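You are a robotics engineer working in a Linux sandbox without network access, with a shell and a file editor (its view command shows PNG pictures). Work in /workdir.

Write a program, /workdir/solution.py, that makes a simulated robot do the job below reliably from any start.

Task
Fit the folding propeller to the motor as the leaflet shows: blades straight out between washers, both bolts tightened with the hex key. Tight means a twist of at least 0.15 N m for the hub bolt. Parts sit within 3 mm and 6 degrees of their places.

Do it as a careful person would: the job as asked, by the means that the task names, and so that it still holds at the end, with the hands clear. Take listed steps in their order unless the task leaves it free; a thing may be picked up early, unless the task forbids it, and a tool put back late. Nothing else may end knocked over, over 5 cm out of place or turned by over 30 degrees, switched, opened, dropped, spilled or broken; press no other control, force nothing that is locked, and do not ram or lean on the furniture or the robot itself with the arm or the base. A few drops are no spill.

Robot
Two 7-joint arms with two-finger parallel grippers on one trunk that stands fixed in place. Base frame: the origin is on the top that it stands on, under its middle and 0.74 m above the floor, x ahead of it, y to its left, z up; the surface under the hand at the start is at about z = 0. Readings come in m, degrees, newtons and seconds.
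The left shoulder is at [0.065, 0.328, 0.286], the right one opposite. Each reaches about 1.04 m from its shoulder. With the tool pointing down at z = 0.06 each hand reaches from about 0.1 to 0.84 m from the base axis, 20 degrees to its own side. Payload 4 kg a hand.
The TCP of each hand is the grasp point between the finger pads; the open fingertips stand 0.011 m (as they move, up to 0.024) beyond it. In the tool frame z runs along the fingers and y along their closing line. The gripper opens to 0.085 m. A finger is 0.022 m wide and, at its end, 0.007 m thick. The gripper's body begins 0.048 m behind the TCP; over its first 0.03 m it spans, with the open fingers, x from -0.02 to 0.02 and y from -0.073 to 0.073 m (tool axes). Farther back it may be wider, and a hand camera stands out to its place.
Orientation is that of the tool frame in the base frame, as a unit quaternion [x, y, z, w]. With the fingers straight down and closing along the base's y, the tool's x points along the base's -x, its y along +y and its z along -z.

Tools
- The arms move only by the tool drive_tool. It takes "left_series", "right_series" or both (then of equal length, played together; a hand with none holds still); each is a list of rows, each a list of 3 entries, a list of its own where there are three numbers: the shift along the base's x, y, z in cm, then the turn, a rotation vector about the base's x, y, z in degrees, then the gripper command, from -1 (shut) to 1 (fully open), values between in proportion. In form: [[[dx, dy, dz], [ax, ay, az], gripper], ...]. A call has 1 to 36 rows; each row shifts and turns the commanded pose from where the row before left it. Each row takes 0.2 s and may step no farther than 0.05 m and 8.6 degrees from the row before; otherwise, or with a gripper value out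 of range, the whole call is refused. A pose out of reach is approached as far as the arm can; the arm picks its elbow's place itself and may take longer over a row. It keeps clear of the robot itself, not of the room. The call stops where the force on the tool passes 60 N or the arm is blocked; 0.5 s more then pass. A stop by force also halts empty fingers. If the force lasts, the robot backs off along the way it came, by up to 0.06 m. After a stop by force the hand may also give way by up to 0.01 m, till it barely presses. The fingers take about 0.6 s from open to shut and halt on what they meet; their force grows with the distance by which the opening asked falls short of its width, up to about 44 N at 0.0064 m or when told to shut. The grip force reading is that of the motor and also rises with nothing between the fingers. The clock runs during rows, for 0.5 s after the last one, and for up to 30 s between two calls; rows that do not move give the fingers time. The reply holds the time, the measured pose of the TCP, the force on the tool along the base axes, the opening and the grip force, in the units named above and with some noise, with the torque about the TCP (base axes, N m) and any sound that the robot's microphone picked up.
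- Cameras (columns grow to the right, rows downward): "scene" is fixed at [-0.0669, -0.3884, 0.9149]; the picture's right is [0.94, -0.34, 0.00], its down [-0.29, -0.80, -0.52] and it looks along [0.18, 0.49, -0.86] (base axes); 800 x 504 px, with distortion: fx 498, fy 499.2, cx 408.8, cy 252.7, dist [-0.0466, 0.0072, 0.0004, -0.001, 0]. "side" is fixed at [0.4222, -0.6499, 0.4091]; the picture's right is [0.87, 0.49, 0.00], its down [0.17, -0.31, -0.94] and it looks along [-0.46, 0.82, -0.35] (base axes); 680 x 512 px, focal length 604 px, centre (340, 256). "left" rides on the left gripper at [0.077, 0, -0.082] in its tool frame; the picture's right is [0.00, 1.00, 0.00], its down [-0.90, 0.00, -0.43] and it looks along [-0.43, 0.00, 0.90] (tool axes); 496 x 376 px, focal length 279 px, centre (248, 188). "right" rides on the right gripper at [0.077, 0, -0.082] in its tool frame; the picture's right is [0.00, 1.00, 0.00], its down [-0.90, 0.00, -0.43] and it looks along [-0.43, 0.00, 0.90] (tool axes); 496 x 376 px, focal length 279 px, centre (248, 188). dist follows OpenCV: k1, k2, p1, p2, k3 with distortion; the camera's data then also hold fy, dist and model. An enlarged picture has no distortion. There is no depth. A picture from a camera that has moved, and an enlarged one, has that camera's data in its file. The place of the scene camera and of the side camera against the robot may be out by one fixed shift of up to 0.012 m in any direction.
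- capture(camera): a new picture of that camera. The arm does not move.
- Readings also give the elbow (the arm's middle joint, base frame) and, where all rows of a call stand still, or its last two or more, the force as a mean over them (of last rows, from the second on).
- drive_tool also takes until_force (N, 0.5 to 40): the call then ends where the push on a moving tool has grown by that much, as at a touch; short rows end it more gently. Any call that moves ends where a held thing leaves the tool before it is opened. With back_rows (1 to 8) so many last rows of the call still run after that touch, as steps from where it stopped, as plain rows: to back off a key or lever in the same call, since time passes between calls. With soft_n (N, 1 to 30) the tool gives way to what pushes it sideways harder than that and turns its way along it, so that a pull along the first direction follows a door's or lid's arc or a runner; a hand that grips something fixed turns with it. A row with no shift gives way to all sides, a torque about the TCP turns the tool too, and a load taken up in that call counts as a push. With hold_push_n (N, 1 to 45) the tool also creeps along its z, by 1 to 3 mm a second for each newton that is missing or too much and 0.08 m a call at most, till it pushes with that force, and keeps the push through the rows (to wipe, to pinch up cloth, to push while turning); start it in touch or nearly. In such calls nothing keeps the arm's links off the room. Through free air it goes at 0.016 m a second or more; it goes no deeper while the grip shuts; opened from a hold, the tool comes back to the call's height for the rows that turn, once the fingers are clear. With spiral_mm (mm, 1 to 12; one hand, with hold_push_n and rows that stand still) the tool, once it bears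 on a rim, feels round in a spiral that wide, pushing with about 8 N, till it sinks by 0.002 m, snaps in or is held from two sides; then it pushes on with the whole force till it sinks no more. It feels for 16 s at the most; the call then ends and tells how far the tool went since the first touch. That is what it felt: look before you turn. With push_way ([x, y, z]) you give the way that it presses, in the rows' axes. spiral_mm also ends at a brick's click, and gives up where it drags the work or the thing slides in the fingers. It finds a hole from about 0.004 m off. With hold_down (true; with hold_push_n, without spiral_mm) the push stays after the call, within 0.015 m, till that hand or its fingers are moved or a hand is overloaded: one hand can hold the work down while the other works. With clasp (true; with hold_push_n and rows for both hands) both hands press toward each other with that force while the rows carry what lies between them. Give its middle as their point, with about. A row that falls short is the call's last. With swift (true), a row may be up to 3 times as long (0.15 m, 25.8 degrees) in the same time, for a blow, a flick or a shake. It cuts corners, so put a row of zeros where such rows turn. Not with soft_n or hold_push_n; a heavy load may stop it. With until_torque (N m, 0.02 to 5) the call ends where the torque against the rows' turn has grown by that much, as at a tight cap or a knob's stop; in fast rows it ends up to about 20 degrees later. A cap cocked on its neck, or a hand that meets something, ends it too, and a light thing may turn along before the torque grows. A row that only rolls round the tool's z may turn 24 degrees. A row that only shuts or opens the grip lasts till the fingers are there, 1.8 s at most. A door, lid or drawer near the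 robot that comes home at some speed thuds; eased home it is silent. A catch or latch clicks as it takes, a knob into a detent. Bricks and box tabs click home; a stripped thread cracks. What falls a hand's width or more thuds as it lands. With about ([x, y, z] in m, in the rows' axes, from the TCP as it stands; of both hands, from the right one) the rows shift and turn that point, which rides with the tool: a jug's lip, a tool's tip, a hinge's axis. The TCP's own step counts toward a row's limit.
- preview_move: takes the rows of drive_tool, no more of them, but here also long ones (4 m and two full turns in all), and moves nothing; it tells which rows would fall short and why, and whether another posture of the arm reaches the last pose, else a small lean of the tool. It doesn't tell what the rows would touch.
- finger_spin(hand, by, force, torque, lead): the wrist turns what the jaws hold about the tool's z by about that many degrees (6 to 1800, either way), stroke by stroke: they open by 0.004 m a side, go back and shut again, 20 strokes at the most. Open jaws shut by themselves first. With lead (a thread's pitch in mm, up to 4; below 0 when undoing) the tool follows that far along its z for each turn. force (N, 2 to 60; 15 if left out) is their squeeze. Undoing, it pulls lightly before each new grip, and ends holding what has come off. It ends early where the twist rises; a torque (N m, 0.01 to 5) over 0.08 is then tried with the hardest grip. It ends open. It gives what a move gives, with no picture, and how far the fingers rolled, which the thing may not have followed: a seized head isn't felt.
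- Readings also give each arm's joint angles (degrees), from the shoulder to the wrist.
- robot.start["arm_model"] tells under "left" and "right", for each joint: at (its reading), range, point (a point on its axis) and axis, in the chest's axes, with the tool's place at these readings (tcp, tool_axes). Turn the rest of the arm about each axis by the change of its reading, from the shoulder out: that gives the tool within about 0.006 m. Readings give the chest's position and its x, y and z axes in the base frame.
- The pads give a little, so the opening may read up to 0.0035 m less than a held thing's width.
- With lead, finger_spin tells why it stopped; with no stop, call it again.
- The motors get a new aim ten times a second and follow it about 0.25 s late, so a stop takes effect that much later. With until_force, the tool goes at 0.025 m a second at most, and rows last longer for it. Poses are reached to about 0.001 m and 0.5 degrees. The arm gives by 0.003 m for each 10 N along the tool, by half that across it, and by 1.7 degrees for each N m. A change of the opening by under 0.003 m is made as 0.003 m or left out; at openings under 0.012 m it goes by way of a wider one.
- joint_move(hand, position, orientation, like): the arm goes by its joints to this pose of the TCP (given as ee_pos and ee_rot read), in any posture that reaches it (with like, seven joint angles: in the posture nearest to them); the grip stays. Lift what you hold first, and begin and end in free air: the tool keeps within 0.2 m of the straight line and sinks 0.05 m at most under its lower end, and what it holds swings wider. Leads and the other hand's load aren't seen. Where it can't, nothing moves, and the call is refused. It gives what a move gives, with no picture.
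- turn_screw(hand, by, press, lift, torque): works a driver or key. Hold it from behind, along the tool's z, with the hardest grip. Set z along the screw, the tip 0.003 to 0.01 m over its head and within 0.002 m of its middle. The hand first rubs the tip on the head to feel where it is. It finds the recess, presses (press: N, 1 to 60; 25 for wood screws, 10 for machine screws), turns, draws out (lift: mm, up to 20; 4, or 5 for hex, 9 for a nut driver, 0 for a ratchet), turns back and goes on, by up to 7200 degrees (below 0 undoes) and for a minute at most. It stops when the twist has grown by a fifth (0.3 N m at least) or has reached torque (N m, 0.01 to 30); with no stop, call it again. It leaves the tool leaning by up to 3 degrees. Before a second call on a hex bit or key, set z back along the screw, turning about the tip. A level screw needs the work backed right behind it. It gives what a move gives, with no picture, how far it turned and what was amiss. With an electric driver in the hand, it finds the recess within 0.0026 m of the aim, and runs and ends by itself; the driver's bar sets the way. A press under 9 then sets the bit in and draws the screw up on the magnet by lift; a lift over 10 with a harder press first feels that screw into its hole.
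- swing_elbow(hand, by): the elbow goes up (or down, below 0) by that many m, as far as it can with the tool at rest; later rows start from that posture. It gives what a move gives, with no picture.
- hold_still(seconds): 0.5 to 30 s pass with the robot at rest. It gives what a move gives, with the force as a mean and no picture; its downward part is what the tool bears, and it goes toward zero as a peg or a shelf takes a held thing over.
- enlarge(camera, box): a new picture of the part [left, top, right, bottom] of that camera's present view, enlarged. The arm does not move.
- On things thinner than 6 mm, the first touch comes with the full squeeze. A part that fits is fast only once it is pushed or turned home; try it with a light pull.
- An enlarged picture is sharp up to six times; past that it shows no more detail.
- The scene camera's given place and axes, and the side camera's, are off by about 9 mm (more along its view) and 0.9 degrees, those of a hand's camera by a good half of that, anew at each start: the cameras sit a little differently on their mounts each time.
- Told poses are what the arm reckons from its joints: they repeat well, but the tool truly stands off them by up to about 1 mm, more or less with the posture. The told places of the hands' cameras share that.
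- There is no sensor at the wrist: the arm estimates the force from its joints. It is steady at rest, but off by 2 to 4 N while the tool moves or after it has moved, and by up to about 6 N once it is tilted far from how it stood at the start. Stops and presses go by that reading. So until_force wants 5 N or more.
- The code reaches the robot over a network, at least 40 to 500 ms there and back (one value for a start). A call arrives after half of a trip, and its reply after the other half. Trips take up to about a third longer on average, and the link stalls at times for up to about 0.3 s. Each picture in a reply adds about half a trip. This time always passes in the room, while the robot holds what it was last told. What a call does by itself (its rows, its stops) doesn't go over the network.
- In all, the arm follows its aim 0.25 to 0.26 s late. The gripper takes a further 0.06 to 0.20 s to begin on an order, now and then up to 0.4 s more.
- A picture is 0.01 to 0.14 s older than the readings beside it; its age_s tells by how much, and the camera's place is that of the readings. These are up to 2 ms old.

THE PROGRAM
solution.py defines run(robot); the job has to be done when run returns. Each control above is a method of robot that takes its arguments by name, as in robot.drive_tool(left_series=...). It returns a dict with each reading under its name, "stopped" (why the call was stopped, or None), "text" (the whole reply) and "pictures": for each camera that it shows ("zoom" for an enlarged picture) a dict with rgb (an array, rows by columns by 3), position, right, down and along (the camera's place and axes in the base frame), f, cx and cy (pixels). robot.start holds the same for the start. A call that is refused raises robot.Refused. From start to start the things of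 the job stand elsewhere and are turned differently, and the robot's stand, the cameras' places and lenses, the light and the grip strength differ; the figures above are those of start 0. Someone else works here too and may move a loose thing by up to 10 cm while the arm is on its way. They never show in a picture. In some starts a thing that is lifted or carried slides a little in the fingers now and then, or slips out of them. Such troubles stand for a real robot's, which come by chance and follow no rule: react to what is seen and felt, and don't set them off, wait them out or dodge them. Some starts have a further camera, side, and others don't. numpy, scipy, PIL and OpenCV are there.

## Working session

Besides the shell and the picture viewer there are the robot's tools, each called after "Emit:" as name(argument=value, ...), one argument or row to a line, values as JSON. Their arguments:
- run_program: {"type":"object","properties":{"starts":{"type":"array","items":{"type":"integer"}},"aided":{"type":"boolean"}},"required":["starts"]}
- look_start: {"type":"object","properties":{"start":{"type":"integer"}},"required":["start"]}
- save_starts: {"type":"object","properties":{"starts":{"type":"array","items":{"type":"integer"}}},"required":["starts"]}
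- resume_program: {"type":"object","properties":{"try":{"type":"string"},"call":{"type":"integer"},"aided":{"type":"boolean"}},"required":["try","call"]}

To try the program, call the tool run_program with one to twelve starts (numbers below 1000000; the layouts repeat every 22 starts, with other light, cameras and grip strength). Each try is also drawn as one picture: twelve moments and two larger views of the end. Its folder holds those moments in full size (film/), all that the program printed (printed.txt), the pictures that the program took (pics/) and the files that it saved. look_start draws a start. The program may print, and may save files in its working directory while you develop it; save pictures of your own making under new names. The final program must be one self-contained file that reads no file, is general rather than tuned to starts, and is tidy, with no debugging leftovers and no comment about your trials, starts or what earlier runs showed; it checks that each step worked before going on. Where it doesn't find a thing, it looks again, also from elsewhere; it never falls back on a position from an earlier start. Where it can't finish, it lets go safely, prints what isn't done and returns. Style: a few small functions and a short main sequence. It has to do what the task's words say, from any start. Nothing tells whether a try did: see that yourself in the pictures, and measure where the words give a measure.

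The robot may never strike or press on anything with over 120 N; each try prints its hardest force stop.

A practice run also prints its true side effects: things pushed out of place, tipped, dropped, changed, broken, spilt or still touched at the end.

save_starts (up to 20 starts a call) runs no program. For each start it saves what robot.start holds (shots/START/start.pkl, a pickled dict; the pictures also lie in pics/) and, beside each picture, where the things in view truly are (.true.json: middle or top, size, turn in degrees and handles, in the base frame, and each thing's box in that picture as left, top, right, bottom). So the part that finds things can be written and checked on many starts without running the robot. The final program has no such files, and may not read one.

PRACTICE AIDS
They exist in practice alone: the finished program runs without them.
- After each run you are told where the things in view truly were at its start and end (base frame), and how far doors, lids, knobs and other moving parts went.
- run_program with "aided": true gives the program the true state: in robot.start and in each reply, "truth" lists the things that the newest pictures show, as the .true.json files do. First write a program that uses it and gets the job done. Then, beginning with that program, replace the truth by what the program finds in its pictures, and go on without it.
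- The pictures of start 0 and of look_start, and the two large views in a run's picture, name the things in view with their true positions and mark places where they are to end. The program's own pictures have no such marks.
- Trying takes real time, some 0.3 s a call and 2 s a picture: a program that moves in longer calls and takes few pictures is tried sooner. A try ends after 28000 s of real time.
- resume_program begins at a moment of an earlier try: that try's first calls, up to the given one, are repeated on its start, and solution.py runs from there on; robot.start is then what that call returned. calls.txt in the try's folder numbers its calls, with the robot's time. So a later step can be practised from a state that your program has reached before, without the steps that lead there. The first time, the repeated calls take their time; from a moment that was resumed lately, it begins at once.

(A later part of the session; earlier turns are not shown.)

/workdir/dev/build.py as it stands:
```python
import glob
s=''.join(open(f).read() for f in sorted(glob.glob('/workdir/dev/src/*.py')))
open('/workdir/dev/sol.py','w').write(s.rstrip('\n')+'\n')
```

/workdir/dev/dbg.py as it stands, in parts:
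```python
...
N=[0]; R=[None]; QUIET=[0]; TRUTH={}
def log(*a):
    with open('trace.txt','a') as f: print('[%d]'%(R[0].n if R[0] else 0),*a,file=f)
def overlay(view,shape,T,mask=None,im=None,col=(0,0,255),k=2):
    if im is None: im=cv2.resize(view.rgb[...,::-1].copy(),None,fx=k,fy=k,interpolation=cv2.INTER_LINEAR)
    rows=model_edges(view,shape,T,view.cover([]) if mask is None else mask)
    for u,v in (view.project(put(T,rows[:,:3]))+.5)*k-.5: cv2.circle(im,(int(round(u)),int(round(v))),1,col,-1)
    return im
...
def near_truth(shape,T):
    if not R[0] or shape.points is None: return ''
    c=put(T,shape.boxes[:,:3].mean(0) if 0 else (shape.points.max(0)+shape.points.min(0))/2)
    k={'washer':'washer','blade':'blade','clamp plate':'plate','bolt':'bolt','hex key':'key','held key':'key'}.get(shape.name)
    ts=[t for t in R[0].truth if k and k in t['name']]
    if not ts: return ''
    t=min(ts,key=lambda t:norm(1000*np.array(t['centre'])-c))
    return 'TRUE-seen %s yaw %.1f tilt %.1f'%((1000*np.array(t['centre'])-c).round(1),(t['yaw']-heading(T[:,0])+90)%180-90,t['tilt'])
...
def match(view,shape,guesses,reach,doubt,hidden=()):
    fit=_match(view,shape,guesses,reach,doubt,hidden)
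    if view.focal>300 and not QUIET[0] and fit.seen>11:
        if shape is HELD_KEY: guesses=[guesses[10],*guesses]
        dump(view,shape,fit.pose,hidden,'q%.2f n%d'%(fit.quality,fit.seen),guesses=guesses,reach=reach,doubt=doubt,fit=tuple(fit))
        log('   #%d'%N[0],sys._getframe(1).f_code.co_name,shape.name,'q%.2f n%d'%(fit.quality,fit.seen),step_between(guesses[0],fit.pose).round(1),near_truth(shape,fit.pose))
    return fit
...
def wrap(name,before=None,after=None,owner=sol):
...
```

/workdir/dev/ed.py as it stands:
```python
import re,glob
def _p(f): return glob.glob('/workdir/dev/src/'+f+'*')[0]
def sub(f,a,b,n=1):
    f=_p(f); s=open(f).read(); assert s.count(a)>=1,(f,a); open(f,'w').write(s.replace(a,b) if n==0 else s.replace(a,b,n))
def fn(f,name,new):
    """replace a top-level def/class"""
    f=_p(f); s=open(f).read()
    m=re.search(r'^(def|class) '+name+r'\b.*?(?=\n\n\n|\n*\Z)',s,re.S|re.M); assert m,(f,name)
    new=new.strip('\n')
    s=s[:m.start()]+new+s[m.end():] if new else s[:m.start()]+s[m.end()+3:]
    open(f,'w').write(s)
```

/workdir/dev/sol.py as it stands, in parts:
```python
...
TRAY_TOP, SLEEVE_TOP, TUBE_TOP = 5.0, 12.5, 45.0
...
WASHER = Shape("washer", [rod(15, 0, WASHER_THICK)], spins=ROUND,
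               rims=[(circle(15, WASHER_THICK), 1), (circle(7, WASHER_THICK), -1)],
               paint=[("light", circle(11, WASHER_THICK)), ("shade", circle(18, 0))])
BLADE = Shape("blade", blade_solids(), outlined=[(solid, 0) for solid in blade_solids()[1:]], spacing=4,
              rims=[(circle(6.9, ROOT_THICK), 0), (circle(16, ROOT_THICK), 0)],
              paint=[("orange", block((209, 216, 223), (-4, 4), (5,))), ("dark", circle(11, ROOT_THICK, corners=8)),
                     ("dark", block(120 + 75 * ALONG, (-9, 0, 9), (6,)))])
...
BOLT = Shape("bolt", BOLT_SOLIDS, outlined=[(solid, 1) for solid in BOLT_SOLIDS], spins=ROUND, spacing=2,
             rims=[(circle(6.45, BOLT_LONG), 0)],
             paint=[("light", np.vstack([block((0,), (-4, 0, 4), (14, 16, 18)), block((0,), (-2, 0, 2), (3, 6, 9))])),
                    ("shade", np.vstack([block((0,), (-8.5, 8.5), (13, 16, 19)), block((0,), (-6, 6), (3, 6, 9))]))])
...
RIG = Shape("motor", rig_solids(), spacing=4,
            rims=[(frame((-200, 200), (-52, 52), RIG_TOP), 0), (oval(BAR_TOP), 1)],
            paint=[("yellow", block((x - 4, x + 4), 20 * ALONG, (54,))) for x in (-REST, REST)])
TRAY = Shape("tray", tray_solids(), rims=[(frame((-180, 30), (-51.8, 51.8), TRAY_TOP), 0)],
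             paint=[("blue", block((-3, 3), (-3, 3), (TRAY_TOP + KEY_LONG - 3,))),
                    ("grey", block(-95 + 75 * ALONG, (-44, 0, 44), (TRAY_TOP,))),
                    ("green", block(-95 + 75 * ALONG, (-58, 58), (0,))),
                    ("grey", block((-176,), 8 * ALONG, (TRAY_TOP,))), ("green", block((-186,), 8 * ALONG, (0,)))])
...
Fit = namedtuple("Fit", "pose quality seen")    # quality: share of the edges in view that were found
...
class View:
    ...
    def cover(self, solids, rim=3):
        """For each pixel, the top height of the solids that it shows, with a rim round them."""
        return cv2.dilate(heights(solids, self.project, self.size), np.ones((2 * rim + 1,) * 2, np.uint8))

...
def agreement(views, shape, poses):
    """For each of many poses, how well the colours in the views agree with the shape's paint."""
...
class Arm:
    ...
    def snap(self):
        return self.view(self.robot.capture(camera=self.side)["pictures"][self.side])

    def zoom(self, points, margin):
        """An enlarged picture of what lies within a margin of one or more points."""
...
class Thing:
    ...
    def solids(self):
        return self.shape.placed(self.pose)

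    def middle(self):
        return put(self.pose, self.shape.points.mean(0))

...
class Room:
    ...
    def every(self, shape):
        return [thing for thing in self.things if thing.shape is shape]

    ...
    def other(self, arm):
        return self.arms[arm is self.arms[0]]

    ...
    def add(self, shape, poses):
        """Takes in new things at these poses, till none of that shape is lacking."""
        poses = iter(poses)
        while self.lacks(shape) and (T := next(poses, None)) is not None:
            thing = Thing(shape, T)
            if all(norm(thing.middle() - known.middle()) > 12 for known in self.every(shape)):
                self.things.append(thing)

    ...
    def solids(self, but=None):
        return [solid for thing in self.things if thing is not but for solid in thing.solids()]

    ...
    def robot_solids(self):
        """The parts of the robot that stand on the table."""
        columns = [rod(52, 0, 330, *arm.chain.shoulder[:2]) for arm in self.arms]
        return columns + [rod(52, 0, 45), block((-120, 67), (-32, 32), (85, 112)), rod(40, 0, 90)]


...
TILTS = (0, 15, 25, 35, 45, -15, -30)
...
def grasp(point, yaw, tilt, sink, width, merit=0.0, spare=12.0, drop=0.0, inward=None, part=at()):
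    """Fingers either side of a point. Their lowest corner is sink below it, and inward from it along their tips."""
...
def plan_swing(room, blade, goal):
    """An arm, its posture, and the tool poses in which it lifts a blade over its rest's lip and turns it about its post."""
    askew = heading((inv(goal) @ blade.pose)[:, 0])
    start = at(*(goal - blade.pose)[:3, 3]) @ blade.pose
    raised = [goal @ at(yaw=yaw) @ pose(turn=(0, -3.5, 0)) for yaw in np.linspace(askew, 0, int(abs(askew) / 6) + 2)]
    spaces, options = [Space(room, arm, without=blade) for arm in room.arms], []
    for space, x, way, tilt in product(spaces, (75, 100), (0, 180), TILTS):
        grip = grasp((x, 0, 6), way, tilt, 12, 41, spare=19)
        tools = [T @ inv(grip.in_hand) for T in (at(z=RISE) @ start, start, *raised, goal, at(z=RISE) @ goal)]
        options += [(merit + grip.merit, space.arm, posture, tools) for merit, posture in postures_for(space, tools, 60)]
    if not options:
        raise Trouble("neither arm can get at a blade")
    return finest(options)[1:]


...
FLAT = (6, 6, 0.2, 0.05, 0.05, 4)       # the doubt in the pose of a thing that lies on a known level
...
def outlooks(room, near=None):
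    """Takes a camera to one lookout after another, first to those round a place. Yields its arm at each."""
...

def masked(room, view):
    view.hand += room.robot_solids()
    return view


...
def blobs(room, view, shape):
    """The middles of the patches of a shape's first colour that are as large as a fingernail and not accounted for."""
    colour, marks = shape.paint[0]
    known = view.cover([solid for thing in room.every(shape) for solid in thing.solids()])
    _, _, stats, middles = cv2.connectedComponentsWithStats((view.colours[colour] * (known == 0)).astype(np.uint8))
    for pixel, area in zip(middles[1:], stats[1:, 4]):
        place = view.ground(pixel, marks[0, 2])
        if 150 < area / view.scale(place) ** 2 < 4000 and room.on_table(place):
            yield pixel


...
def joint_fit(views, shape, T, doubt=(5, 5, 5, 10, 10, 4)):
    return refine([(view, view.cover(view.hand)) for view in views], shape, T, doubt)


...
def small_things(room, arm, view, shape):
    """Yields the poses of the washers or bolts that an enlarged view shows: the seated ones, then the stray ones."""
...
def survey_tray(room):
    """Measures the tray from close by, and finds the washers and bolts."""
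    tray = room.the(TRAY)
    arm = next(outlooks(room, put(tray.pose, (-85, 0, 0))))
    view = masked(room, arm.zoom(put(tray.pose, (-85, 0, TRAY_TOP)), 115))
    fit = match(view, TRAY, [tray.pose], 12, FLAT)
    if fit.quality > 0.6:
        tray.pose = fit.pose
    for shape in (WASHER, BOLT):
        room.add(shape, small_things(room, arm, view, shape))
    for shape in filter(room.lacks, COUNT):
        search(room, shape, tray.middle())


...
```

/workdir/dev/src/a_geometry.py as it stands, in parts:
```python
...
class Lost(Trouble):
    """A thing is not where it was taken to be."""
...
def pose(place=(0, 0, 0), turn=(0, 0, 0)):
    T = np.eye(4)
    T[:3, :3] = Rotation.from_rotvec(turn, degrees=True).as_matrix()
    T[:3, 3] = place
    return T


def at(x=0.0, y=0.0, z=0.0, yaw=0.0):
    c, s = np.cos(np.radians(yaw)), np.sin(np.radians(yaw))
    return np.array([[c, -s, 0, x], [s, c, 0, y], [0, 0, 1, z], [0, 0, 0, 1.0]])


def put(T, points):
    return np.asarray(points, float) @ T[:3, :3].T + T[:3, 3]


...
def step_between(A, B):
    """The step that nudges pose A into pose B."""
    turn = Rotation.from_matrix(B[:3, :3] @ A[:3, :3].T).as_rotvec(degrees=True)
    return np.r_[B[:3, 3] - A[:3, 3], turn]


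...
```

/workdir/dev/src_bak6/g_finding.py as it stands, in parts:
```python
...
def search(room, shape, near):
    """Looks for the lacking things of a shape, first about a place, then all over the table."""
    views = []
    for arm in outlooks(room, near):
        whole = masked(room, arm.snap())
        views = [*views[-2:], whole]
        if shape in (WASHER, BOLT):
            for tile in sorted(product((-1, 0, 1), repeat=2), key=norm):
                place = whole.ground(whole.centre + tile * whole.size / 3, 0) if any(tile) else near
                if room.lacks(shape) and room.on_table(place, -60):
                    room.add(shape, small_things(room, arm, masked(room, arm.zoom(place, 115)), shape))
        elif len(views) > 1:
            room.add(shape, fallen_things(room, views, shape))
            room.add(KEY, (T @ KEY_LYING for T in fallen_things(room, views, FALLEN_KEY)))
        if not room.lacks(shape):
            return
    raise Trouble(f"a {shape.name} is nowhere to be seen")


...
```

```bash
cd /workdir; tail -30 runs/062_start18/trace.txt | cut -c1-220; cat dev/dbg.py | head -150
```

```text
[211]   F [ 1. -1.  0.]
[212]   F [-1. -1. -2.]
[213]   F [-2.  0. -1.]
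[215]  inspect
[219]    #5 look_down_on washer q0.96 n178 [-0.1  0.   0.3  0.   0.  -0.5] TRUE-seen [-0.  -0.3 -0.6] yaw -17.5 tilt 1.0
[221]    #6 look_down_on washer q1.00 n179 [-0.3 -0.   0.2  0.   0.  -0.5] TRUE-seen [ 0.6 -0.2 -0.5] yaw -71.2 tilt 1.0
[223]    #7 look_down_on blade q0.16 n250 [ 3.5  2.  -0.   0.   0.   0.2] TRUE-seen [11.8 -1.6  3.2] yaw 8.3 tilt 1.0
[225]    #8 look_down_on blade q0.21 n252 [-3.9  1.4 -0.   0.   0.  -0.7] TRUE-seen [20.8 -1.1  3.2] yaw 9.1 tilt 1.0
[225] search blade [145. 130.  60.]
[235]    #12 fallen blade 3 [131. 461.  25.] slant 68.7
[264]    #13 round blade 5 face None slant 116 TRUE-seen [29.1 37.4 24.9] yaw -2.4 tilt 1.0
[264] found [116. 364.  34.] slant 116 TRUE-seen [29.1 37.4 24.9] yaw -2.4 tilt 1.0
[266]    #14 look_down_on blade q0.93 n230 [-0.1 -0.2 -0.1 -0.   0.  -0. ] TRUE-seen [0.8 1.4 0.4] yaw 0.1 tilt 1.0
[266]  inspected [1, 2, 3, 5, 6, 10]
[266] TRUTH [([0.145, 0.386, 0.061], 90.0, 1), ([0.16, 0.115, 0.064], -82.0, 1), ([0.145, 0.223, 0.066], -63.0, 1), ([0.145, 0.277, 0.066], 108.0, 1)]
[266] STEP 0 fit a blade 4 t 653 cpu 19
[266] !! in plan_drag : neither arm can get at a blade
[266] TRUTH [([0.145, 0.386, 0.061], 90.0, 1), ([0.16, 0.115, 0.064], -82.0, 1), ([0.145, 0.223, 0.066], -63.0, 1), ([0.145, 0.277, 0.066], 108.0, 1)]
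[266] STEP 1 fit a blade 4 t 653 cpu 24
[266] !! in plan_drag : neither arm can get at a blade
[266] TRUTH [([0.145, 0.386, 0.061], 90.0, 1), ([0.16, 0.115, 0.064], -82.0, 1), ([0.145, 0.223, 0.066], -63.0, 1), ([0.145, 0.277, 0.066], 108.0, 1)]
[266] STEP 2 fit a blade 4 t 653 cpu 28
[266] !! in plan_drag : neither arm can get at a blade
[266] TRUTH [([0.145, 0.386, 0.061], 90.0, 1), ([0.16, 0.115, 0.064], -82.0, 1), ([0.145, 0.223, 0.066], -63.0, 1), ([0.145, 0.277, 0.066], 108.0, 1)]
[266] STEP 3 fit a blade 4 t 653 cpu 32
[266] !! in plan_drag : neither arm can get at a blade
[266] TRUTH [([0.145, 0.386, 0.061], 90.0, 1), ([0.16, 0.115, 0.064], -82.0, 1), ([0.145, 0.223, 0.066], -63.0, 1), ([0.145, 0.277, 0.066], 108.0, 1)]
[266] KNOCK 3 20
[266] !! in plan_swing : neither arm can get at a blade
[266] no knock neither arm can get at a blade
"""Development hooks: overlays of matches, a trace, checkpoints."""
import sol,os,pickle,time,traceback
from sol import *
np.set_printoptions(precision=2,suppress=True,linewidth=170)
N=[0]; R=[None]; QUIET=[0]; TRUTH={}
def log(*a):
    with open('trace.txt','a') as f: print('[%d]'%(R[0].n if R[0] else 0),*a,file=f)
def overlay(view,shape,T,mask=None,im=None,col=(0,0,255),k=2):
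    if im is None: im=cv2.resize(view.rgb[...,::-1].copy(),None,fx=k,fy=k,interpolation=cv2.INTER_LINEAR)
    rows=model_edges(view,shape,T,view.cover([]) if mask is None else mask)
    for u,v in (view.project(put(T,rows[:,:3]))+.5)*k-.5: cv2.circle(im,(int(round(u)),int(round(v))),1,col,-1)
    return im
def slim(view): return dict(rgb=view.rgb,camera=view.camera.copy(),f=view.focal,cx=view.centre[0]+.5,cy=view.centre[1]+.5,hand=view.hand)
def unslim(d):
    v=View(d,d['camera']); v.hand=d['hand']; return v
def dump(view,shape,T,hidden,text,**more):
    os.makedirs('dbg',exist_ok=True); N[0]+=1
    im=overlay(view,shape,T,view.cover([*view.hand,*hidden]))
    cv2.putText(im,'%d %s %s'%(N[0],shape.name,text),(5,28),0,1,(0,255,255),2)
    name='dbg/%03d_%s'%(N[0],shape.name.replace(' ','_'))
    cv2.imwrite(name+'.jpg',im,[cv2.IMWRITE_JPEG_QUALITY,85])
    pickle.dump(dict(view=slim(view),hidden=list(hidden),shape=shape.name,**more),open(name+'.pkl','wb'))
def near_truth(shape,T):
    if not R[0] or shape.points is None: return ''
    c=put(T,shape.boxes[:,:3].mean(0) if 0 else (shape.points.max(0)+shape.points.min(0))/2)
    k={'washer':'washer','blade':'blade','clamp plate':'plate','bolt':'bolt','hex key':'key','held key':'key'}.get(shape.name)
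    ts=[t for t in R[0].truth if k and k in t['name']]
    if not ts: return ''
    t=min(ts,key=lambda t:norm(1000*np.array(t['centre'])-c))
    return 'TRUE-seen %s yaw %.1f tilt %.1f'%((1000*np.array(t['centre'])-c).round(1),(t['yaw']-heading(T[:,0])+90)%180-90,t['tilt'])
_match=sol.match
def match(view,shape,guesses,reach,doubt,hidden=()):
    fit=_match(view,shape,guesses,reach,doubt,hidden)
    if view.focal>300 and not QUIET[0] and fit.seen>11:
        if shape is HELD_KEY: guesses=[guesses[10],*guesses]
        dump(view,shape,fit.pose,hidden,'q%.2f n%d'%(fit.quality,fit.seen),guesses=guesses,reach=reach,doubt=doubt,fit=tuple(fit))
        log('   #%d'%N[0],sys._getframe(1).f_code.co_name,shape.name,'q%.2f n%d'%(fit.quality,fit.seen),step_between(guesses[0],fit.pose).round(1),near_truth(shape,fit.pose))
    return fit
import sys
def describe(stop):
    T=stop.pose@inv(stop.grasp.in_hand); tilt=np.degrees(np.arcsin(T[2,0]))
    return f"{stop.arm.side[0]} m{stop.merit:.1f} t{tilt:.0f} yaw{heading(np.cross(T[:3,1],(0,0,1))):.0f} at {stop.pose[:3,3].round()}"
def wrap(name,before=None,after=None,owner=sol):
    f=getattr(owner,name)
    def g(*a,**k):
        if before: before(*a,**k)
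        try: r=f(*a,**k)
        except Trouble as e:
            if not getattr(e,'told',0): e.told=1; log('!! in',name,':',e)
            raise
        if after: after(r,*a,**k)
        return r
    setattr(owner,name,g)
def hook():
    sol.match=match
    _sf=sol.stray_fit
    def stray_fit(view,shape,pixel,solids):
        QUIET[0]+=1; r=_sf(view,shape,pixel,solids); QUIET[0]-=1
        if r[0]>.5 or view.focal>900:
            dump(view,shape,r[1],[],'like %.2f'%r[0],pixel=pixel,solids=solids,fit=r,truth=R[0].truth if R[0] else []); log('   #%d'%N[0],'stray',shape.name,'%.2f'%r[0],'f%.0f'%view.focal,r[1][:3,3].round(),'slant %.0f head %.0f'%(slant(r[1]),heading(r[1][:,2])),near_truth(shape,r[1]))
        return r
    sol.stray_fit=stray_fit
    _ft=sol.fallen_things
    def fallen_things(room,views,shape):
        N[0]+=1; n=N[0]; os.makedirs('dbg',exist_ok=True); pickle.dump((room,views,shape,R[0].truth),open('dbg/%03d_fallen.pkl'%n,'wb'))
        for T in _ft(room,views,shape):
            cv2.imwrite('dbg/%03d_fallen.jpg'%n,overlay(views[-1],shape,T)); log('   #%d fallen'%n,shape.name,len(views),T[:3,3].round(),'slant %.1f'%slant(T)); yield T
    sol.fallen_things=fallen_things
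    def things(r,room): log('things',[(t.shape.name[:5],*map(int,t.middle().round())) for t in room.things])
    wrap('survey',after=things); wrap('survey_tray',after=things)
    wrap('search',before=lambda room,s,n:log('search',s.name,n.round()),after=lambda r,room,*a:log('found',room.things[-1].middle().round(),'slant %.0f'%slant(room.things[-1].pose),near_truth(room.things[-1].shape,room.things[-1].pose)))
    wrap('pick',before=lambda room,t,s:log(' pick',t.shape.name,describe(s),'w',s.grasp.width,s.grasp.opening),after=lambda r,room,t,s:log('   gap %.1f'%s.arm.gap))
    wrap('plan_drag',after=lambda r,room,t:log(' drag',t.shape.name,r[0].side,t.middle().round(),r[3].round(),'tilt %.0f'%(180-slant(r[2]))))
    wrap('set_down',before=lambda room,s:log(' set',describe(s)))
    def fd(arm,depth): arm.z0=arm.aim[2,3]
    wrap('feel_down',before=fd,after=lambda r,arm,depth:log('   feel',r,'short %.1f'%(arm.tool[2,3]-arm.z0+depth),'F',arm.force.round(),'z %.1f'%arm.held[2,3] if arm.part else ''))
    wrap('turn_key',after=lambda r,arm,axis,*m,**k:(k or len(m)==1) and log('   turn',r,'yaw %.0f z %.1f'%(heading((inv(axis)@arm.held)[:,0]),arm.held[2,3]),'M %.2f'%arm.moment[2],'F',arm.force.round(),'gap %.1f'%arm.gap))
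    wrap('touch',after=lambda r,arm,place,*a:log('      off',(inv(place)@arm.held)[:2,3].round(1),'tip',arm.in_hand[:3,3].round(1),'sl %.1f'%slant(arm.held)))
    wrap('bears_twist',after=lambda r,arm,*a:log('  bears',r,'M %.2f'%arm.moment[2]))
    wrap('tighten',before=lambda arm,angle,axis,floor,top:log(' tighten',angle,axis[:2,3].round(1),'floor %.1f top %.1f'%(floor,top)),after=lambda r,*a:log(' tight',r))
    wrap('vantage',after=lambda r,room,arm,m,T:distance(r,T)>1 and log('   aside %.0f'%distance(r,T)))
    for n in ('travel','get_ready','clear_away'): wrap(n)
    def begin(room,step):
        k=STEP[0]; STEP[0]+=1; save(room,str(k)); log('STEP',k,step.words,step.number,'t %.0f cpu %.0f'%(R[0].t,time.process_time()))
    for n in ('fit_part','key_round'): wrap(n,before=begin)
    wrap('route',after=lambda r,space,a,b,steady:steady and not r and log('   no level route'))
STEP=[0]
import copyreg
SH={s.name:s for s in [*vars(sol).values(),*MARKS.values()] if isinstance(s,Shape)}
def shape_named(n): return SH[n]
copyreg.pickle(Shape,lambda s:(shape_named,(s.name,)))
copyreg.pickle(View,lambda v:(unslim,(slim(v),)))
class Counting:
    """Counts calls so that a checkpoint knows where to resume."""
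    def __init__(s,robot,n=0): s.r=robot; s.n=n; s.start=robot.start; s.Refused=robot.Refused; s.last=None; s.t=0; s.truth=[]; R[0]=s
    def __getattr__(s,name):
        if name.startswith('__'): raise AttributeError(name)
        f=getattr(s.r,name)
        def g(**k):
            s.n+=1
            try: s.last=f(**k)
            except s.Refused as e: log('REFUSED',name,e); raise
            if s.last.get('pictures'): s.truth=s.last.get('truth',[])
            st=s.last['stopped']; s.t=s.last.get('time',s.t)
            if st and 'changed by as much' not in st and 'torque' not in st: log('STOPPED',name,st[:200])
            for line in s.last['text'].split('\n'):
                if any(w in line for w in ('sound','thud','crack','out of reach')): log('TEXT',line[:200])
            return s.last
        return g
    def __reduce__(s): return (int,(s.n,))
def save(room,tag,**extra):
    pickle.dump((room,extra),open(f'state_{tag}.pkl','wb'))
def load(robot,path):
    room,extra=pickle.load(open(path,'rb')); r=Counting(robot,room.arms[0].robot)
    for arm in room.arms: arm.robot=r
    return room,extra
def resume(robot,folder,k):
    room,_=load(robot,'/workdir/runs/%s/state_%d.pkl'%(folder,k)); STEP[0]=k
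    try: sol.work(room)
    except Trouble as e: print('NOT DONE',e)
    sol.clear_away(room)
_hook=hook
def hook():
    _hook()
    _bl=sol.best_lean; last={}
    def best_lean(views,shape,T): last['v']=views; last['T']=T; last['s']=shape; return _bl(views,shape,T)
    sol.best_lean=best_lean
    def lr(r,room,t):
        N[0]+=1; pickle.dump((last['v'],last['s'],last['T'],R[0].truth,t.pose,t.face_up),open('dbg/%03d_round.pkl'%N[0],'wb'))
        cv2.imwrite('dbg/%03d_round.jpg'%N[0],np.hstack([overlay(v,t.shape,t.pose,k=1) for v in last['v']]))
        log('   #%d round'%N[0],t.shape.name,len(last['v']),'face',t.face_up,'slant %.0f'%slant(t.pose),near_truth(t.shape,t.pose))
    _lr=sol.look_round
    def look_round(room,t): QUIET[0]+=1; r=_lr(room,t); QUIET[0]-=1; lr(r,room,t)
    sol.look_round=look_round
_hook2=hook
def hook():
    _hook2()
    wrap('plan_swing',after=lambda r,room,b,g:log(' swing',r[0].side,'askew %.1f'%heading((inv(g)@b.pose)[:,0]),'tilt %.0f'%(180-slant(r[2][0]))))
    wrap('straighten',after=lambda r,room,b,g:log(' straightened',step_between(g,b.pose).round(1)))
    wrap('inspect',before=lambda room:log(' inspect'),after=lambda r,room:log(' inspected',sorted(t.step for t in room.things if t.step)))
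```

```bash
cd /workdir/dev; cat src/i_key.py; sed -n 75,209p src/d_arms.py
```

```text
# ---------------------------------------------------------------- key work

SOCKET = 4.8        # depth of the hexagon in a bolt's head
PLAY = 8.0          # how far the key turns from the middle of the hexagon before it drives
TWIST = 0.45        # N m; three times what is asked, since the arm reads a twist only roughly

Sweep = namedtuple("Sweep", "merit angle pose posture")     # pose: the key's at the start of a stroke


def widest_sweep(space, bolt, stop):
    """The widest clockwise stroke that the hand can make with the key on a bolt's head, or None."""
    keys = [at(*bolt.pose[:3, 3]) @ at(z=BOLT_LONG - SOCKET - 4, yaw=-yaw) for yaw in ROUND]
    tools = [T @ inv(stop.grasp.in_hand) for T in keys]
    free = [bool(postures_for(space, [T], stop.grasp.width)) for T in tools]
    for angle in (180, 120, 60):
        sweeps = []
        for first in range(len(ROUND)):
            run = np.arange(first, first + angle // 15 + 2) % len(ROUND)
            poses = [at(z=RISE / 2) @ tools[first]] + [tools[i] for i in (*run[::2], run[-1])]
            for merit, posture in postures_for(space, poses, stop.grasp.width) if all(free[i] for i in run) else ():
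                if merit > -7 - space.room.setbacks:
                    sweeps.append(Sweep(merit - effort(posture, stop.posture) - 900 / angle, angle, keys[first], posture))
        if sweeps:
            return finest(sweeps)
    return None


def plan_key(room, bolts):
    """A stop at which to take the key, and the sweep for each of the bolts (None where there is none)."""
    key, plans = room.the(KEY), []
    for arm, grip in product(room.arms, grasps(KEY, key.pose, key.pose)):
        space = Space(room, arm, without=key)
        if stop := finest(stops_at(space, KEY, key.pose, grip)):
            sweeps = [widest_sweep(space, bolt, stop) for bolt in bolts]
            if any(sweeps):
                plans.append((stop.merit + sum(sweep.merit if sweep else -100 for sweep in sweeps), stop, sweeps))
    if not plans:
        raise Trouble("neither arm can work the key")
    return finest(plans)[1:]


def turn_key(arm, axis, *marks, **options):
    """Takes the key through marks of yaw and height about an upright axis. Tells whether it was stopped."""
    now = inv(axis) @ arm.aim @ arm.in_hand
    z, yaw, tools = now[2, 3], marks[0][0] + (heading(now[:, 0]) - marks[0][0] + 160) % 360 - 160, [arm.aim]
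    for next_yaw, next_z in marks:
        count = int(max(abs(next_yaw - yaw) / 8, abs(next_z - z) / 4)) + 1
        tools += [axis @ at(0, 0, *mark) @ inv(arm.in_hand) for mark in np.linspace((z, yaw), (next_z, next_yaw), count + 1)[1:]]
        yaw, z = next_yaw, next_z
    return bool(arm.drive([step_between(a, b) for a, b in zip(tools, tools[1:])], **options))


def touch(arm, place, start, depth):
    """Lowers the key's tip at a place, from the height start, till it touches. Gives the height that it comes to."""
    arm.bring(place @ at(z=start))
    feel_down(arm, depth)
    return arm.held[2, 3]


def bears_twist(arm, axis, idle):
    """Turns on by small steps, and tells whether the bolt comes to hold against the whole twist."""
    yaw, z = heading((inv(axis) @ arm.held)[:, 0]), arm.held[2, 3]
    for turned in range(3, 25, 3):
        turn_key(arm, axis, (yaw - turned, z))
        twist = abs(arm.moment[2] - idle)
        if twist > TWIST:
            break
    turn_key(arm, axis, (yaw + PLAY / 2, z))
    return twist > TWIST


def find_head(room, arm, bolt, sweep):
    """Finds a bolt by eye and by touch. Gives its axis, and the heights of the plate and of its head."""
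    plate = room.the(PLATE)
    seat, floor = seat_on(plate, sweep.pose), plate.pose[2, 3] + PLATE_THICK
    travel(room, arm, sweep.posture)
    line_up(room, arm, plate, at(z=14) @ seat)
    axis, above = plate.pose @ seat, floor + 20
    inward, axis[2, 3] = (plate.pose - axis)[:2, 3] / POST, 0
    short = floor - touch(arm, at(*20 * inward) @ axis, above, 28)
    sight = (arm.held - arm.tool @ arm.mount)[:3, 3]        # the tip was seen along this line, and is now felt on it
    arm.in_hand = inv(arm.tool) @ at(*sight * short / sight[2]) @ arm.held
    arm.rise_to(arm.tool[2, 3] + 20)
    top = touch(arm, at(*4.5 * inward) @ axis, above, 15)
    arm.rise_to(arm.tool[2, 3] + above - top)
    arm.bring(axis @ at(7, 0, above))
    view = arm.zoom(put(axis, (0, 0, top)), 18)
    head = match(view, HEAD, [axis @ at(z=top)], 7, (2, 2, 0.05, 0.01, 0.01, 0.01), arm.part.solids())
    if head.quality < 0.6:
        raise Lost(bolt)
    return at(*(head.pose - axis)[:2, 3]) @ axis, floor, top


def tighten(arm, angle, axis, floor, top):
    """Drives one bolt home stroke by stroke. Tells whether it is down on the plate and tight.

    The bolt's axis is known better than the key's tip, so each time the tip finds the socket its place in the hand is set right.
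    """
    lowest, misses, in_hand = floor + BOLT_LONG - SHANK - SOCKET, 0, arm.in_hand
    for _ in range(80 if top > floor + 6 else 0):
        arm.in_hand = in_hand @ at(*PECKS[misses])
        z, idle = touch(arm, axis, top + 2, SOCKET + 5), arm.moment[2]
        if not max(lowest, top - SOCKET) - 2 < z < top + 1.5 or misses == 16:
            break       # the key is beside the head, or has slid in the fingers
        if top - z > 0.6:
            inside, off_axis = top - z > 3, (inv(axis) @ arm.held)[:2, 3]
            if turn_key(arm, axis, (-angle - PLAY, z + 0.3 if inside else z - 2.2), until_torque=TWIST):
                return bears_twist(arm, axis, idle) and arm.held[2, 3] < lowest + 1.5
            if not inside:
                feel_down(arm, 4)
                z = arm.held[2, 3]
            turn_key(arm, axis, (-angle, z + 0.3), (-angle, top + 3), (0, top + 3))
            if top - z > 3:
                top, in_hand, misses = z + SOCKET - angle / 360 * PITCH, arm.in_hand @ at(*-off_axis / 2), -1
        else:
            arm.bring(axis @ at(z=top + 3))
        misses += 1
    return False


def key_round(room, step):
    """Takes the key and tightens those of the loose bolts that it can. It goes back then, or once it has slid in the fingers."""
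    key, loose = room.the(KEY), [bolt for bolt in room.every(BOLT) if not bolt.tight]
    stop, sweeps = plan_key(room, loose)
    arm, home = stop.arm, pick(room, key, stop)
    try:
        for bolt, sweep in zip(loose, sweeps):
            for _ in range(3 if sweep else 0):
                if bolt.tight or abs((inv(stop.grasp.in_hand) @ arm.in_hand)[2, 3]) > 3:
                    break
                try:
                    bolt.tight = tighten(arm, sweep.angle, *find_head(room, arm, bolt, sweep))
                finally:
                    arm.rise_to((at(z=RISE / 2) @ sweep.pose @ inv(stop.grasp.in_hand))[2, 3])
    finally:
        if arm.part:
            set_down(room, home)
            check_seat(room, key, step)


        return np.minimum(postures - self.limits[:, 0], self.limits[:, 1] - postures).min(-1)

    def column(self):
        """Balls for the base and shoulder, which never move."""
        x, y, z = self.shoulder
        return np.vstack([beads((x, y, 0), (x, y, z), 47), beads((x - 35, y, 20), (x - 35, y, 70), 33)])

    def links(self, pivots):
        """Balls for the upper arm (the first eight) and the forearm, for each set of joint places."""
        upper = np.linspace(pivots[:, 1], pivots[:, 3], 9, axis=1)[:, 1:]
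        fore = np.linspace(pivots[:, 3], pivots[:, 5], 8, axis=1)[:, 1:]
        radii = np.r_[56, 52, 48, 48, 48, 48, 52, 60, 52, 46, 42, 42, 42, 44, 48]
        return np.dstack([np.hstack([upper, fore]), np.tile(radii, (len(pivots), 1))])

    def balls(self, posture):
        """Balls round the whole arm and its hand."""
        (tool,), pivots, _ = self.forward(posture[None])
        wrist, middle, tip = put(tool, [(0, 0, -self.lengths[2]), (25, 0, -130), (0, 0, -10)])
        return np.vstack([self.column(), self.links(pivots)[0], beads(wrist, middle, 50), beads(middle, tip, 85)])


class Arm:
    """One arm with its gripper and camera."""

    def __init__(self, robot, side):
        self.robot, self.side, self.chain = robot, side, Chain(robot.start, side)
        self.grip = 1.0
        self.part, self.in_hand = None, None        # what it holds, and its pose in the tool's frame
        self.least_gap = 0.0                        # fingers closer than this have lost it
        self.note(robot.start)
        self.aim = self.tool                        # the commanded pose
        self.mount = inv(self.tool) @ camera_pose(robot.start["pictures"][side])

    @property
    def busy(self):
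        return bool(np.abs(self.joints - PARKED).max() > 12)

    @property
    def held(self):
        """The pose of what the hand holds."""
        return self.tool @ self.in_hand

    def note(self, reply):
        def read(name):
            return np.array(reply[f"{self.side}_{name}"], float)

        self.tool = pose(1000 * read("ee_pos"), Rotation.from_quat(read("ee_rot")).as_rotvec(degrees=True))
        self.joints, self.gap = read("joint angles"), 1000 * read("finger_gap")
        self.force, self.moment = read("ft_force"), read("moment")

    def call(self, control, path=(), **arguments):
        """Runs a control that commands the poses of a path. Gives why it was stopped, or None."""
        reply = getattr(self.robot, control)(**arguments)
        self.note(reply)
        stopped, path = reply["stopped"], [self.aim, *path]
        self.aim = min(path, key=self.miss) if stopped else path[-1]
        if self.miss(self.aim) > 4 or stopped and "measured" in stopped:
            self.aim = self.tool
        if self.part:
            self.part.pose = self.held
            if self.gap < self.least_gap:
                lost, self.part = self.part, None
                raise Lost(lost)
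        return stopped

    def miss(self, T):
        return norm(step_between(self.tool, T) * (1, 1, 1, 2, 2, 2))

    def drive(self, steps, **options):
        steps = np.array(steps, float)
        rows = [[(step[:3] / 10).tolist(), step[3:].tolist(), self.grip] for step in steps]
        path = accumulate(np.repeat(steps / 10, 10, axis=0), nudged, initial=self.aim)
        return self.call("drive_tool", path, **{f"{self.side}_series": rows}, **options)

    def move(self, T, stride=12.0, **options):
        """Goes straight to the pose T, by at most stride mm in each row."""
        step = step_between(self.aim, T)
        count = min(36, int(max(norm(step[:3]) / stride, norm(step[3:]) / 5)) + 1)
        return self.drive([step / count] * count, **options)

    def bring(self, T, **options):
        """Takes what the hand holds straight to the pose T."""
        return self.move(T @ inv(self.in_hand), **options)

    def rise_to(self, z):
        self.move(at(z=max(0, z - self.aim[2, 3])) @ self.aim)

    def swing(self, posture):
        T = self.chain.forward(posture[None])[0][0]
        return self.call("joint_move", [T], hand=self.side, position=(T[:3, 3] / 1000).tolist(),
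                         orientation=Rotation.from_matrix(T[:3, :3]).as_quat().tolist(), like=posture.tolist())

    def jaws(self, *gaps):
        """Opens or shuts the fingers to each of the gaps in turn."""
        rows = [[[0, 0, 0], [0, 0, 0], float(2 * gap / OPEN - 1)] for gap in gaps]
        if rows[-1][2] != self.grip:
            self.grip = rows[-1][2]
            self.call("drive_tool", **{f"{self.side}_series": rows})

    def view(self, picture):
        view = View(picture, self.tool @ self.mount)
        view.hand = [put(self.tool, solid) for solid in finger_solids(self.gap)]
        return view

    def snap(self):
        return self.view(self.robot.capture(camera=self.side)["pictures"][self.side])

    def zoom(self, points, margin):
        """An enlarged picture of what lies within a margin of one or more points."""
        whole, points = self.wide_view, np.reshape(points, (-1, 3))
        whole.camera = self.tool @ self.mount
        pixels = whole.project(points)
        share = (np.ptp(pixels, axis=0) + 2 * margin * whole.scale(points.mean(0))) / whole.size
        half = whole.size / 2 * np.clip(share.max(), 0.17, 0.99)
        middle = np.clip((pixels.min(0) + pixels.max(0)) / 2, half, whole.size - half)
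        box = np.r_[middle - half, middle + half].round().astype(int).tolist()
        return self.view(self.robot.enlarge(camera=self.side, box=box)["pictures"]["zoom"])

    def calibrate(self):
        """Finds how the camera really sits on the hand, from how it sees the finger pads."""
        self.wide_view, told = self.snap(), self.mount[:3, :3]
        for gap in (66, 58, 74, 66):
            self.jaws(gap)
            self.call("hold_still", seconds=0.5)
            view = self.zoom(self.tool[:3, 3], gap / 2 + 12)
            view.hand = []
            guesses = [at(*view.camera[:3, 2] * depth) @ self.tool for depth in range(-16, 17, 2)]
            fit = match(view, pad_marks(self.gap), guesses, 20, (4, 4, 4, 0.7, 0.7, 0.7))
            self.mount = inv(fit.pose) @ view.camera
            if fit.quality > 0.85:
                return
            self.mount[:3, :3] = told
        raise Trouble(f"the {self.side} camera does not show the fingers clearly")
```

```bash
cd /workdir/dev; cp -r src src_bak8; cat > e_tmp.py <<'EOF'
from ed import *
fn('g_','look_down_on','''def swung_fit(views, T):
    """The best fit of a blade that has swung about its post from the pose T."""
    poses = np.array([T @ at(yaw=yaw) @ pose(turn=(0, pitch, 0)) for yaw in np.arange(-120, 120, 0.5) for pitch in (-3, 0, 4)])
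    return joint_fit(views, BLADE, poses[agreement(views, BLADE, poses).argmax()], (1, 1, 1, 3, 3, 3))


def look_down_on(room, thing):
    """Measures a part on the motor from above, as far as those on top of it let it show."""
    hidden = [solid for other in room.things if other.middle()[2] > thing.middle()[2] + 2 for solid in other.solids()]
    views, fit = [], Fit(thing.pose, 0.0, 0)
    for arm in islice(outlooks(room, thing.middle()), 4):
        fit = match(arm.zoom(put(thing.pose, thing.shape.points), 15), thing.shape, [thing.pose], 5, FLAT, hidden)
        if fit.quality < 0.6 and thing.shape is BLADE:
            views.append(masked(room, arm.snap(), hidden))
            fit = swung_fit(views, thing.pose) if len(views) > 2 else fit
        if fit.quality > 0.6:
            thing.pose = fit.pose
            return
    raise Lost(thing)
''')
sub('g_','views, fit = [], Fit(thing.pose, 0.0, 0)','views = []')
sub('g_','''def masked(room, view):
    view.hand += room.robot_solids()''','''def masked(room, view, solids=()):
    view.hand += [*room.robot_solids(), *solids]''')
sub('g_','''    known = view.cover([solid for thing in room.every(shape) for solid in thing.solids()])
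''','''    windings = [rig.solids()[1] for rig in room.every(RIG) if colour == "orange"]
    known = view.cover(windings + [solid for thing in room.every(shape) for solid in thing.solids()])
''')
sub('g_','''    arm = next(outlooks(room, put(tray.pose, (-85, 0, 0))))
    view = masked(room, arm.zoom(put(tray.pose, (-85, 0, TRAY_TOP)), 115))
    fit = match(view, TRAY, [tray.pose], 12, FLAT)
    if fit.quality > 0.6:
        tray.pose = fit.pose
    for shape in (WASHER, BOLT):
        room.add(shape, small_things(room, arm, view, shape))
''','''    for arm in islice(outlooks(room, put(tray.pose, (-85, 0, 0))), 1):
        view = masked(room, arm.zoom(put(tray.pose, (-85, 0, TRAY_TOP)), 115))
        fit = match(view, TRAY, [tray.pose], 12, FLAT)
        if fit.quality > 0.6:
            tray.pose = fit.pose
        for shape in (WASHER, BOLT):
            room.add(shape, small_things(room, arm, view, shape))
''')
sub('f_','''    for space, x, way, tilt in product(spaces, (75, 100), (0, 180), TILTS):
        grip = grasp((x, 0, 6), way, tilt, 12, 41, spare=19)
''','''    for space, (x, chord), way, tilt in product(spaces, ((75, 41), (115, 41), (180, 31)), (0, 180), TILTS):
        grip = grasp((x, 0, 6), way, tilt, 15, chord)
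''')
EOF
python3 e_tmp.py && python3 build.py && cat >> dbg.py <<'EOF'
_hook3=hook
def hook():
    _hook3()
    def sw(r,views,T):
        N[0]+=1; cv2.imwrite('dbg/%03d_swung.jpg'%N[0],np.hstack([overlay(v,BLADE,r.pose,v.cover(v.hand),k=1) for v in views]))
        log('   #%d swung q%.2f n%d'%(N[0],r.quality,r.seen),step_between(T,r.pose).round(1),near_truth(BLADE,r.pose))
    wrap('swung_fit',after=sw)
EOF
cp knock.py ../solution.py; sed -n 1,60p src/a_geometry.py | head -70
```

```text
"""Fits the folding propeller to the motor and tightens both bolts with the hex key.

Lengths are in mm and angles in degrees. A pose is a 4 x 4 matrix in the base frame.
The sections: geometry, shapes, pictures, arms, room, planning, finding, handling, key work, main.
"""
from collections import namedtuple
from contextlib import suppress
from functools import cached_property
from itertools import accumulate, islice, product, takewhile

import cv2
import numpy as np
from numpy.linalg import inv, norm
from scipy.spatial import ConvexHull
from scipy.spatial.distance import cdist
from scipy.spatial.transform import Rotation

DICE = np.random.default_rng(1)


class Trouble(Exception):
    """A step did not work."""


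class Lost(Trouble):
    """A thing is not where it was taken to be."""

    def __init__(self, thing):
        super().__init__(f"a {thing.shape.name} is lost")
        self.thing = thing


# ---------------------------------------------------------------- geometry

def pose(place=(0, 0, 0), turn=(0, 0, 0)):
    T = np.eye(4)
    T[:3, :3] = Rotation.from_rotvec(turn, degrees=True).as_matrix()
    T[:3, 3] = place
    return T


def at(x=0.0, y=0.0, z=0.0, yaw=0.0):
    c, s = np.cos(np.radians(yaw)), np.sin(np.radians(yaw))
    return np.array([[c, -s, 0, x], [s, c, 0, y], [0, 0, 1, z], [0, 0, 0, 1.0]])


def put(T, points):
    return np.asarray(points, float) @ T[:3, :3].T + T[:3, 3]


def nudged(T, step):
    """T shifted by step[:3] and turned about its own origin by step[3:], in the base axes."""
    N = pose(turn=step[3:]) @ T
    N[:3, 3] = T[:3, 3] + step[:3]
    return N


def step_between(A, B):
    """The step that nudges pose A into pose B."""
    turn = Rotation.from_matrix(B[:3, :3] @ A[:3, :3].T).as_rotvec(degrees=True)
```

Emit:
resume_program(
  try="060_start18",
  call=184,
  aided=true,
)

```text
start 18: the program crashed; ended at 1737 s after 532 calls; force stops 0; side effects: fp blade0 is still touched; fp blade1 is still touched; picture: runs/063_start18/film.png
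truly, at the start (base frame, m): propeller blade middle [0.204, 0.003, 0.007], turned -146.0 degrees; nylon washer middle [0.245, 0.575, 0.016], turned 90.0 degrees; nylon washer middle [0.198, 0.575, 0.016], turned 90.0 degrees; propeller blade middle [0.073, -0.189, 0.007], turned 167.0 degrees; nylon washer middle [0.245, 0.625, 0.016], turned 90.0 degrees; nylon washer middle [0.198, 0.625, 0.016], turned 90.0 degrees; clamp plate middle [0.263, 0.457, 0.004], turned -57.0 degrees; hub bolt middle [0.155, 0.575, 0.015], turned 90.0 degrees; hub bolt middle [0.155, 0.625, 0.015], turned 90.0 degrees; t-handle hex key middle [0.095, 0.6, 0.066], turned 90.0 degrees
truly, at the end (base frame, m): propeller blade middle [0.113, 0.382, 0.064], turned 107.0 degrees; nylon washer middle [0.145, 0.277, 0.053], turned 59.0 degrees; propeller blade middle [0.089, 0.129, 0.057], turned -121.0 degrees; nylon washer middle [0.145, 0.222, 0.066], turned -101.0 degrees; nylon washer middle [0.146, 0.278, 0.069], turned 126.0 degrees; clamp plate middle [0.263, 0.457, 0.004], turned -57.0 degrees; hub bolt middle [0.155, 0.575, 0.015], turned 90.0 degrees; hub bolt middle [0.155, 0.625, 0.015], turned 90.0 degrees; t-handle hex key middle [0.095, 0.6, 0.066], turned 90.0 degrees; leaflet middle [-0.149, 0.345, 0.133], turned 105.0 degrees
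Traceback (most recent call last):
  File "solution.py", line 18, in run
    blade=[t for t in room.things if t.step==number][0]
          ~~~~~~~~~~~~~~~~~~~~~~~~~~~~~~~~~~~~~~~~~~^^^
IndexError: list index out of range
```

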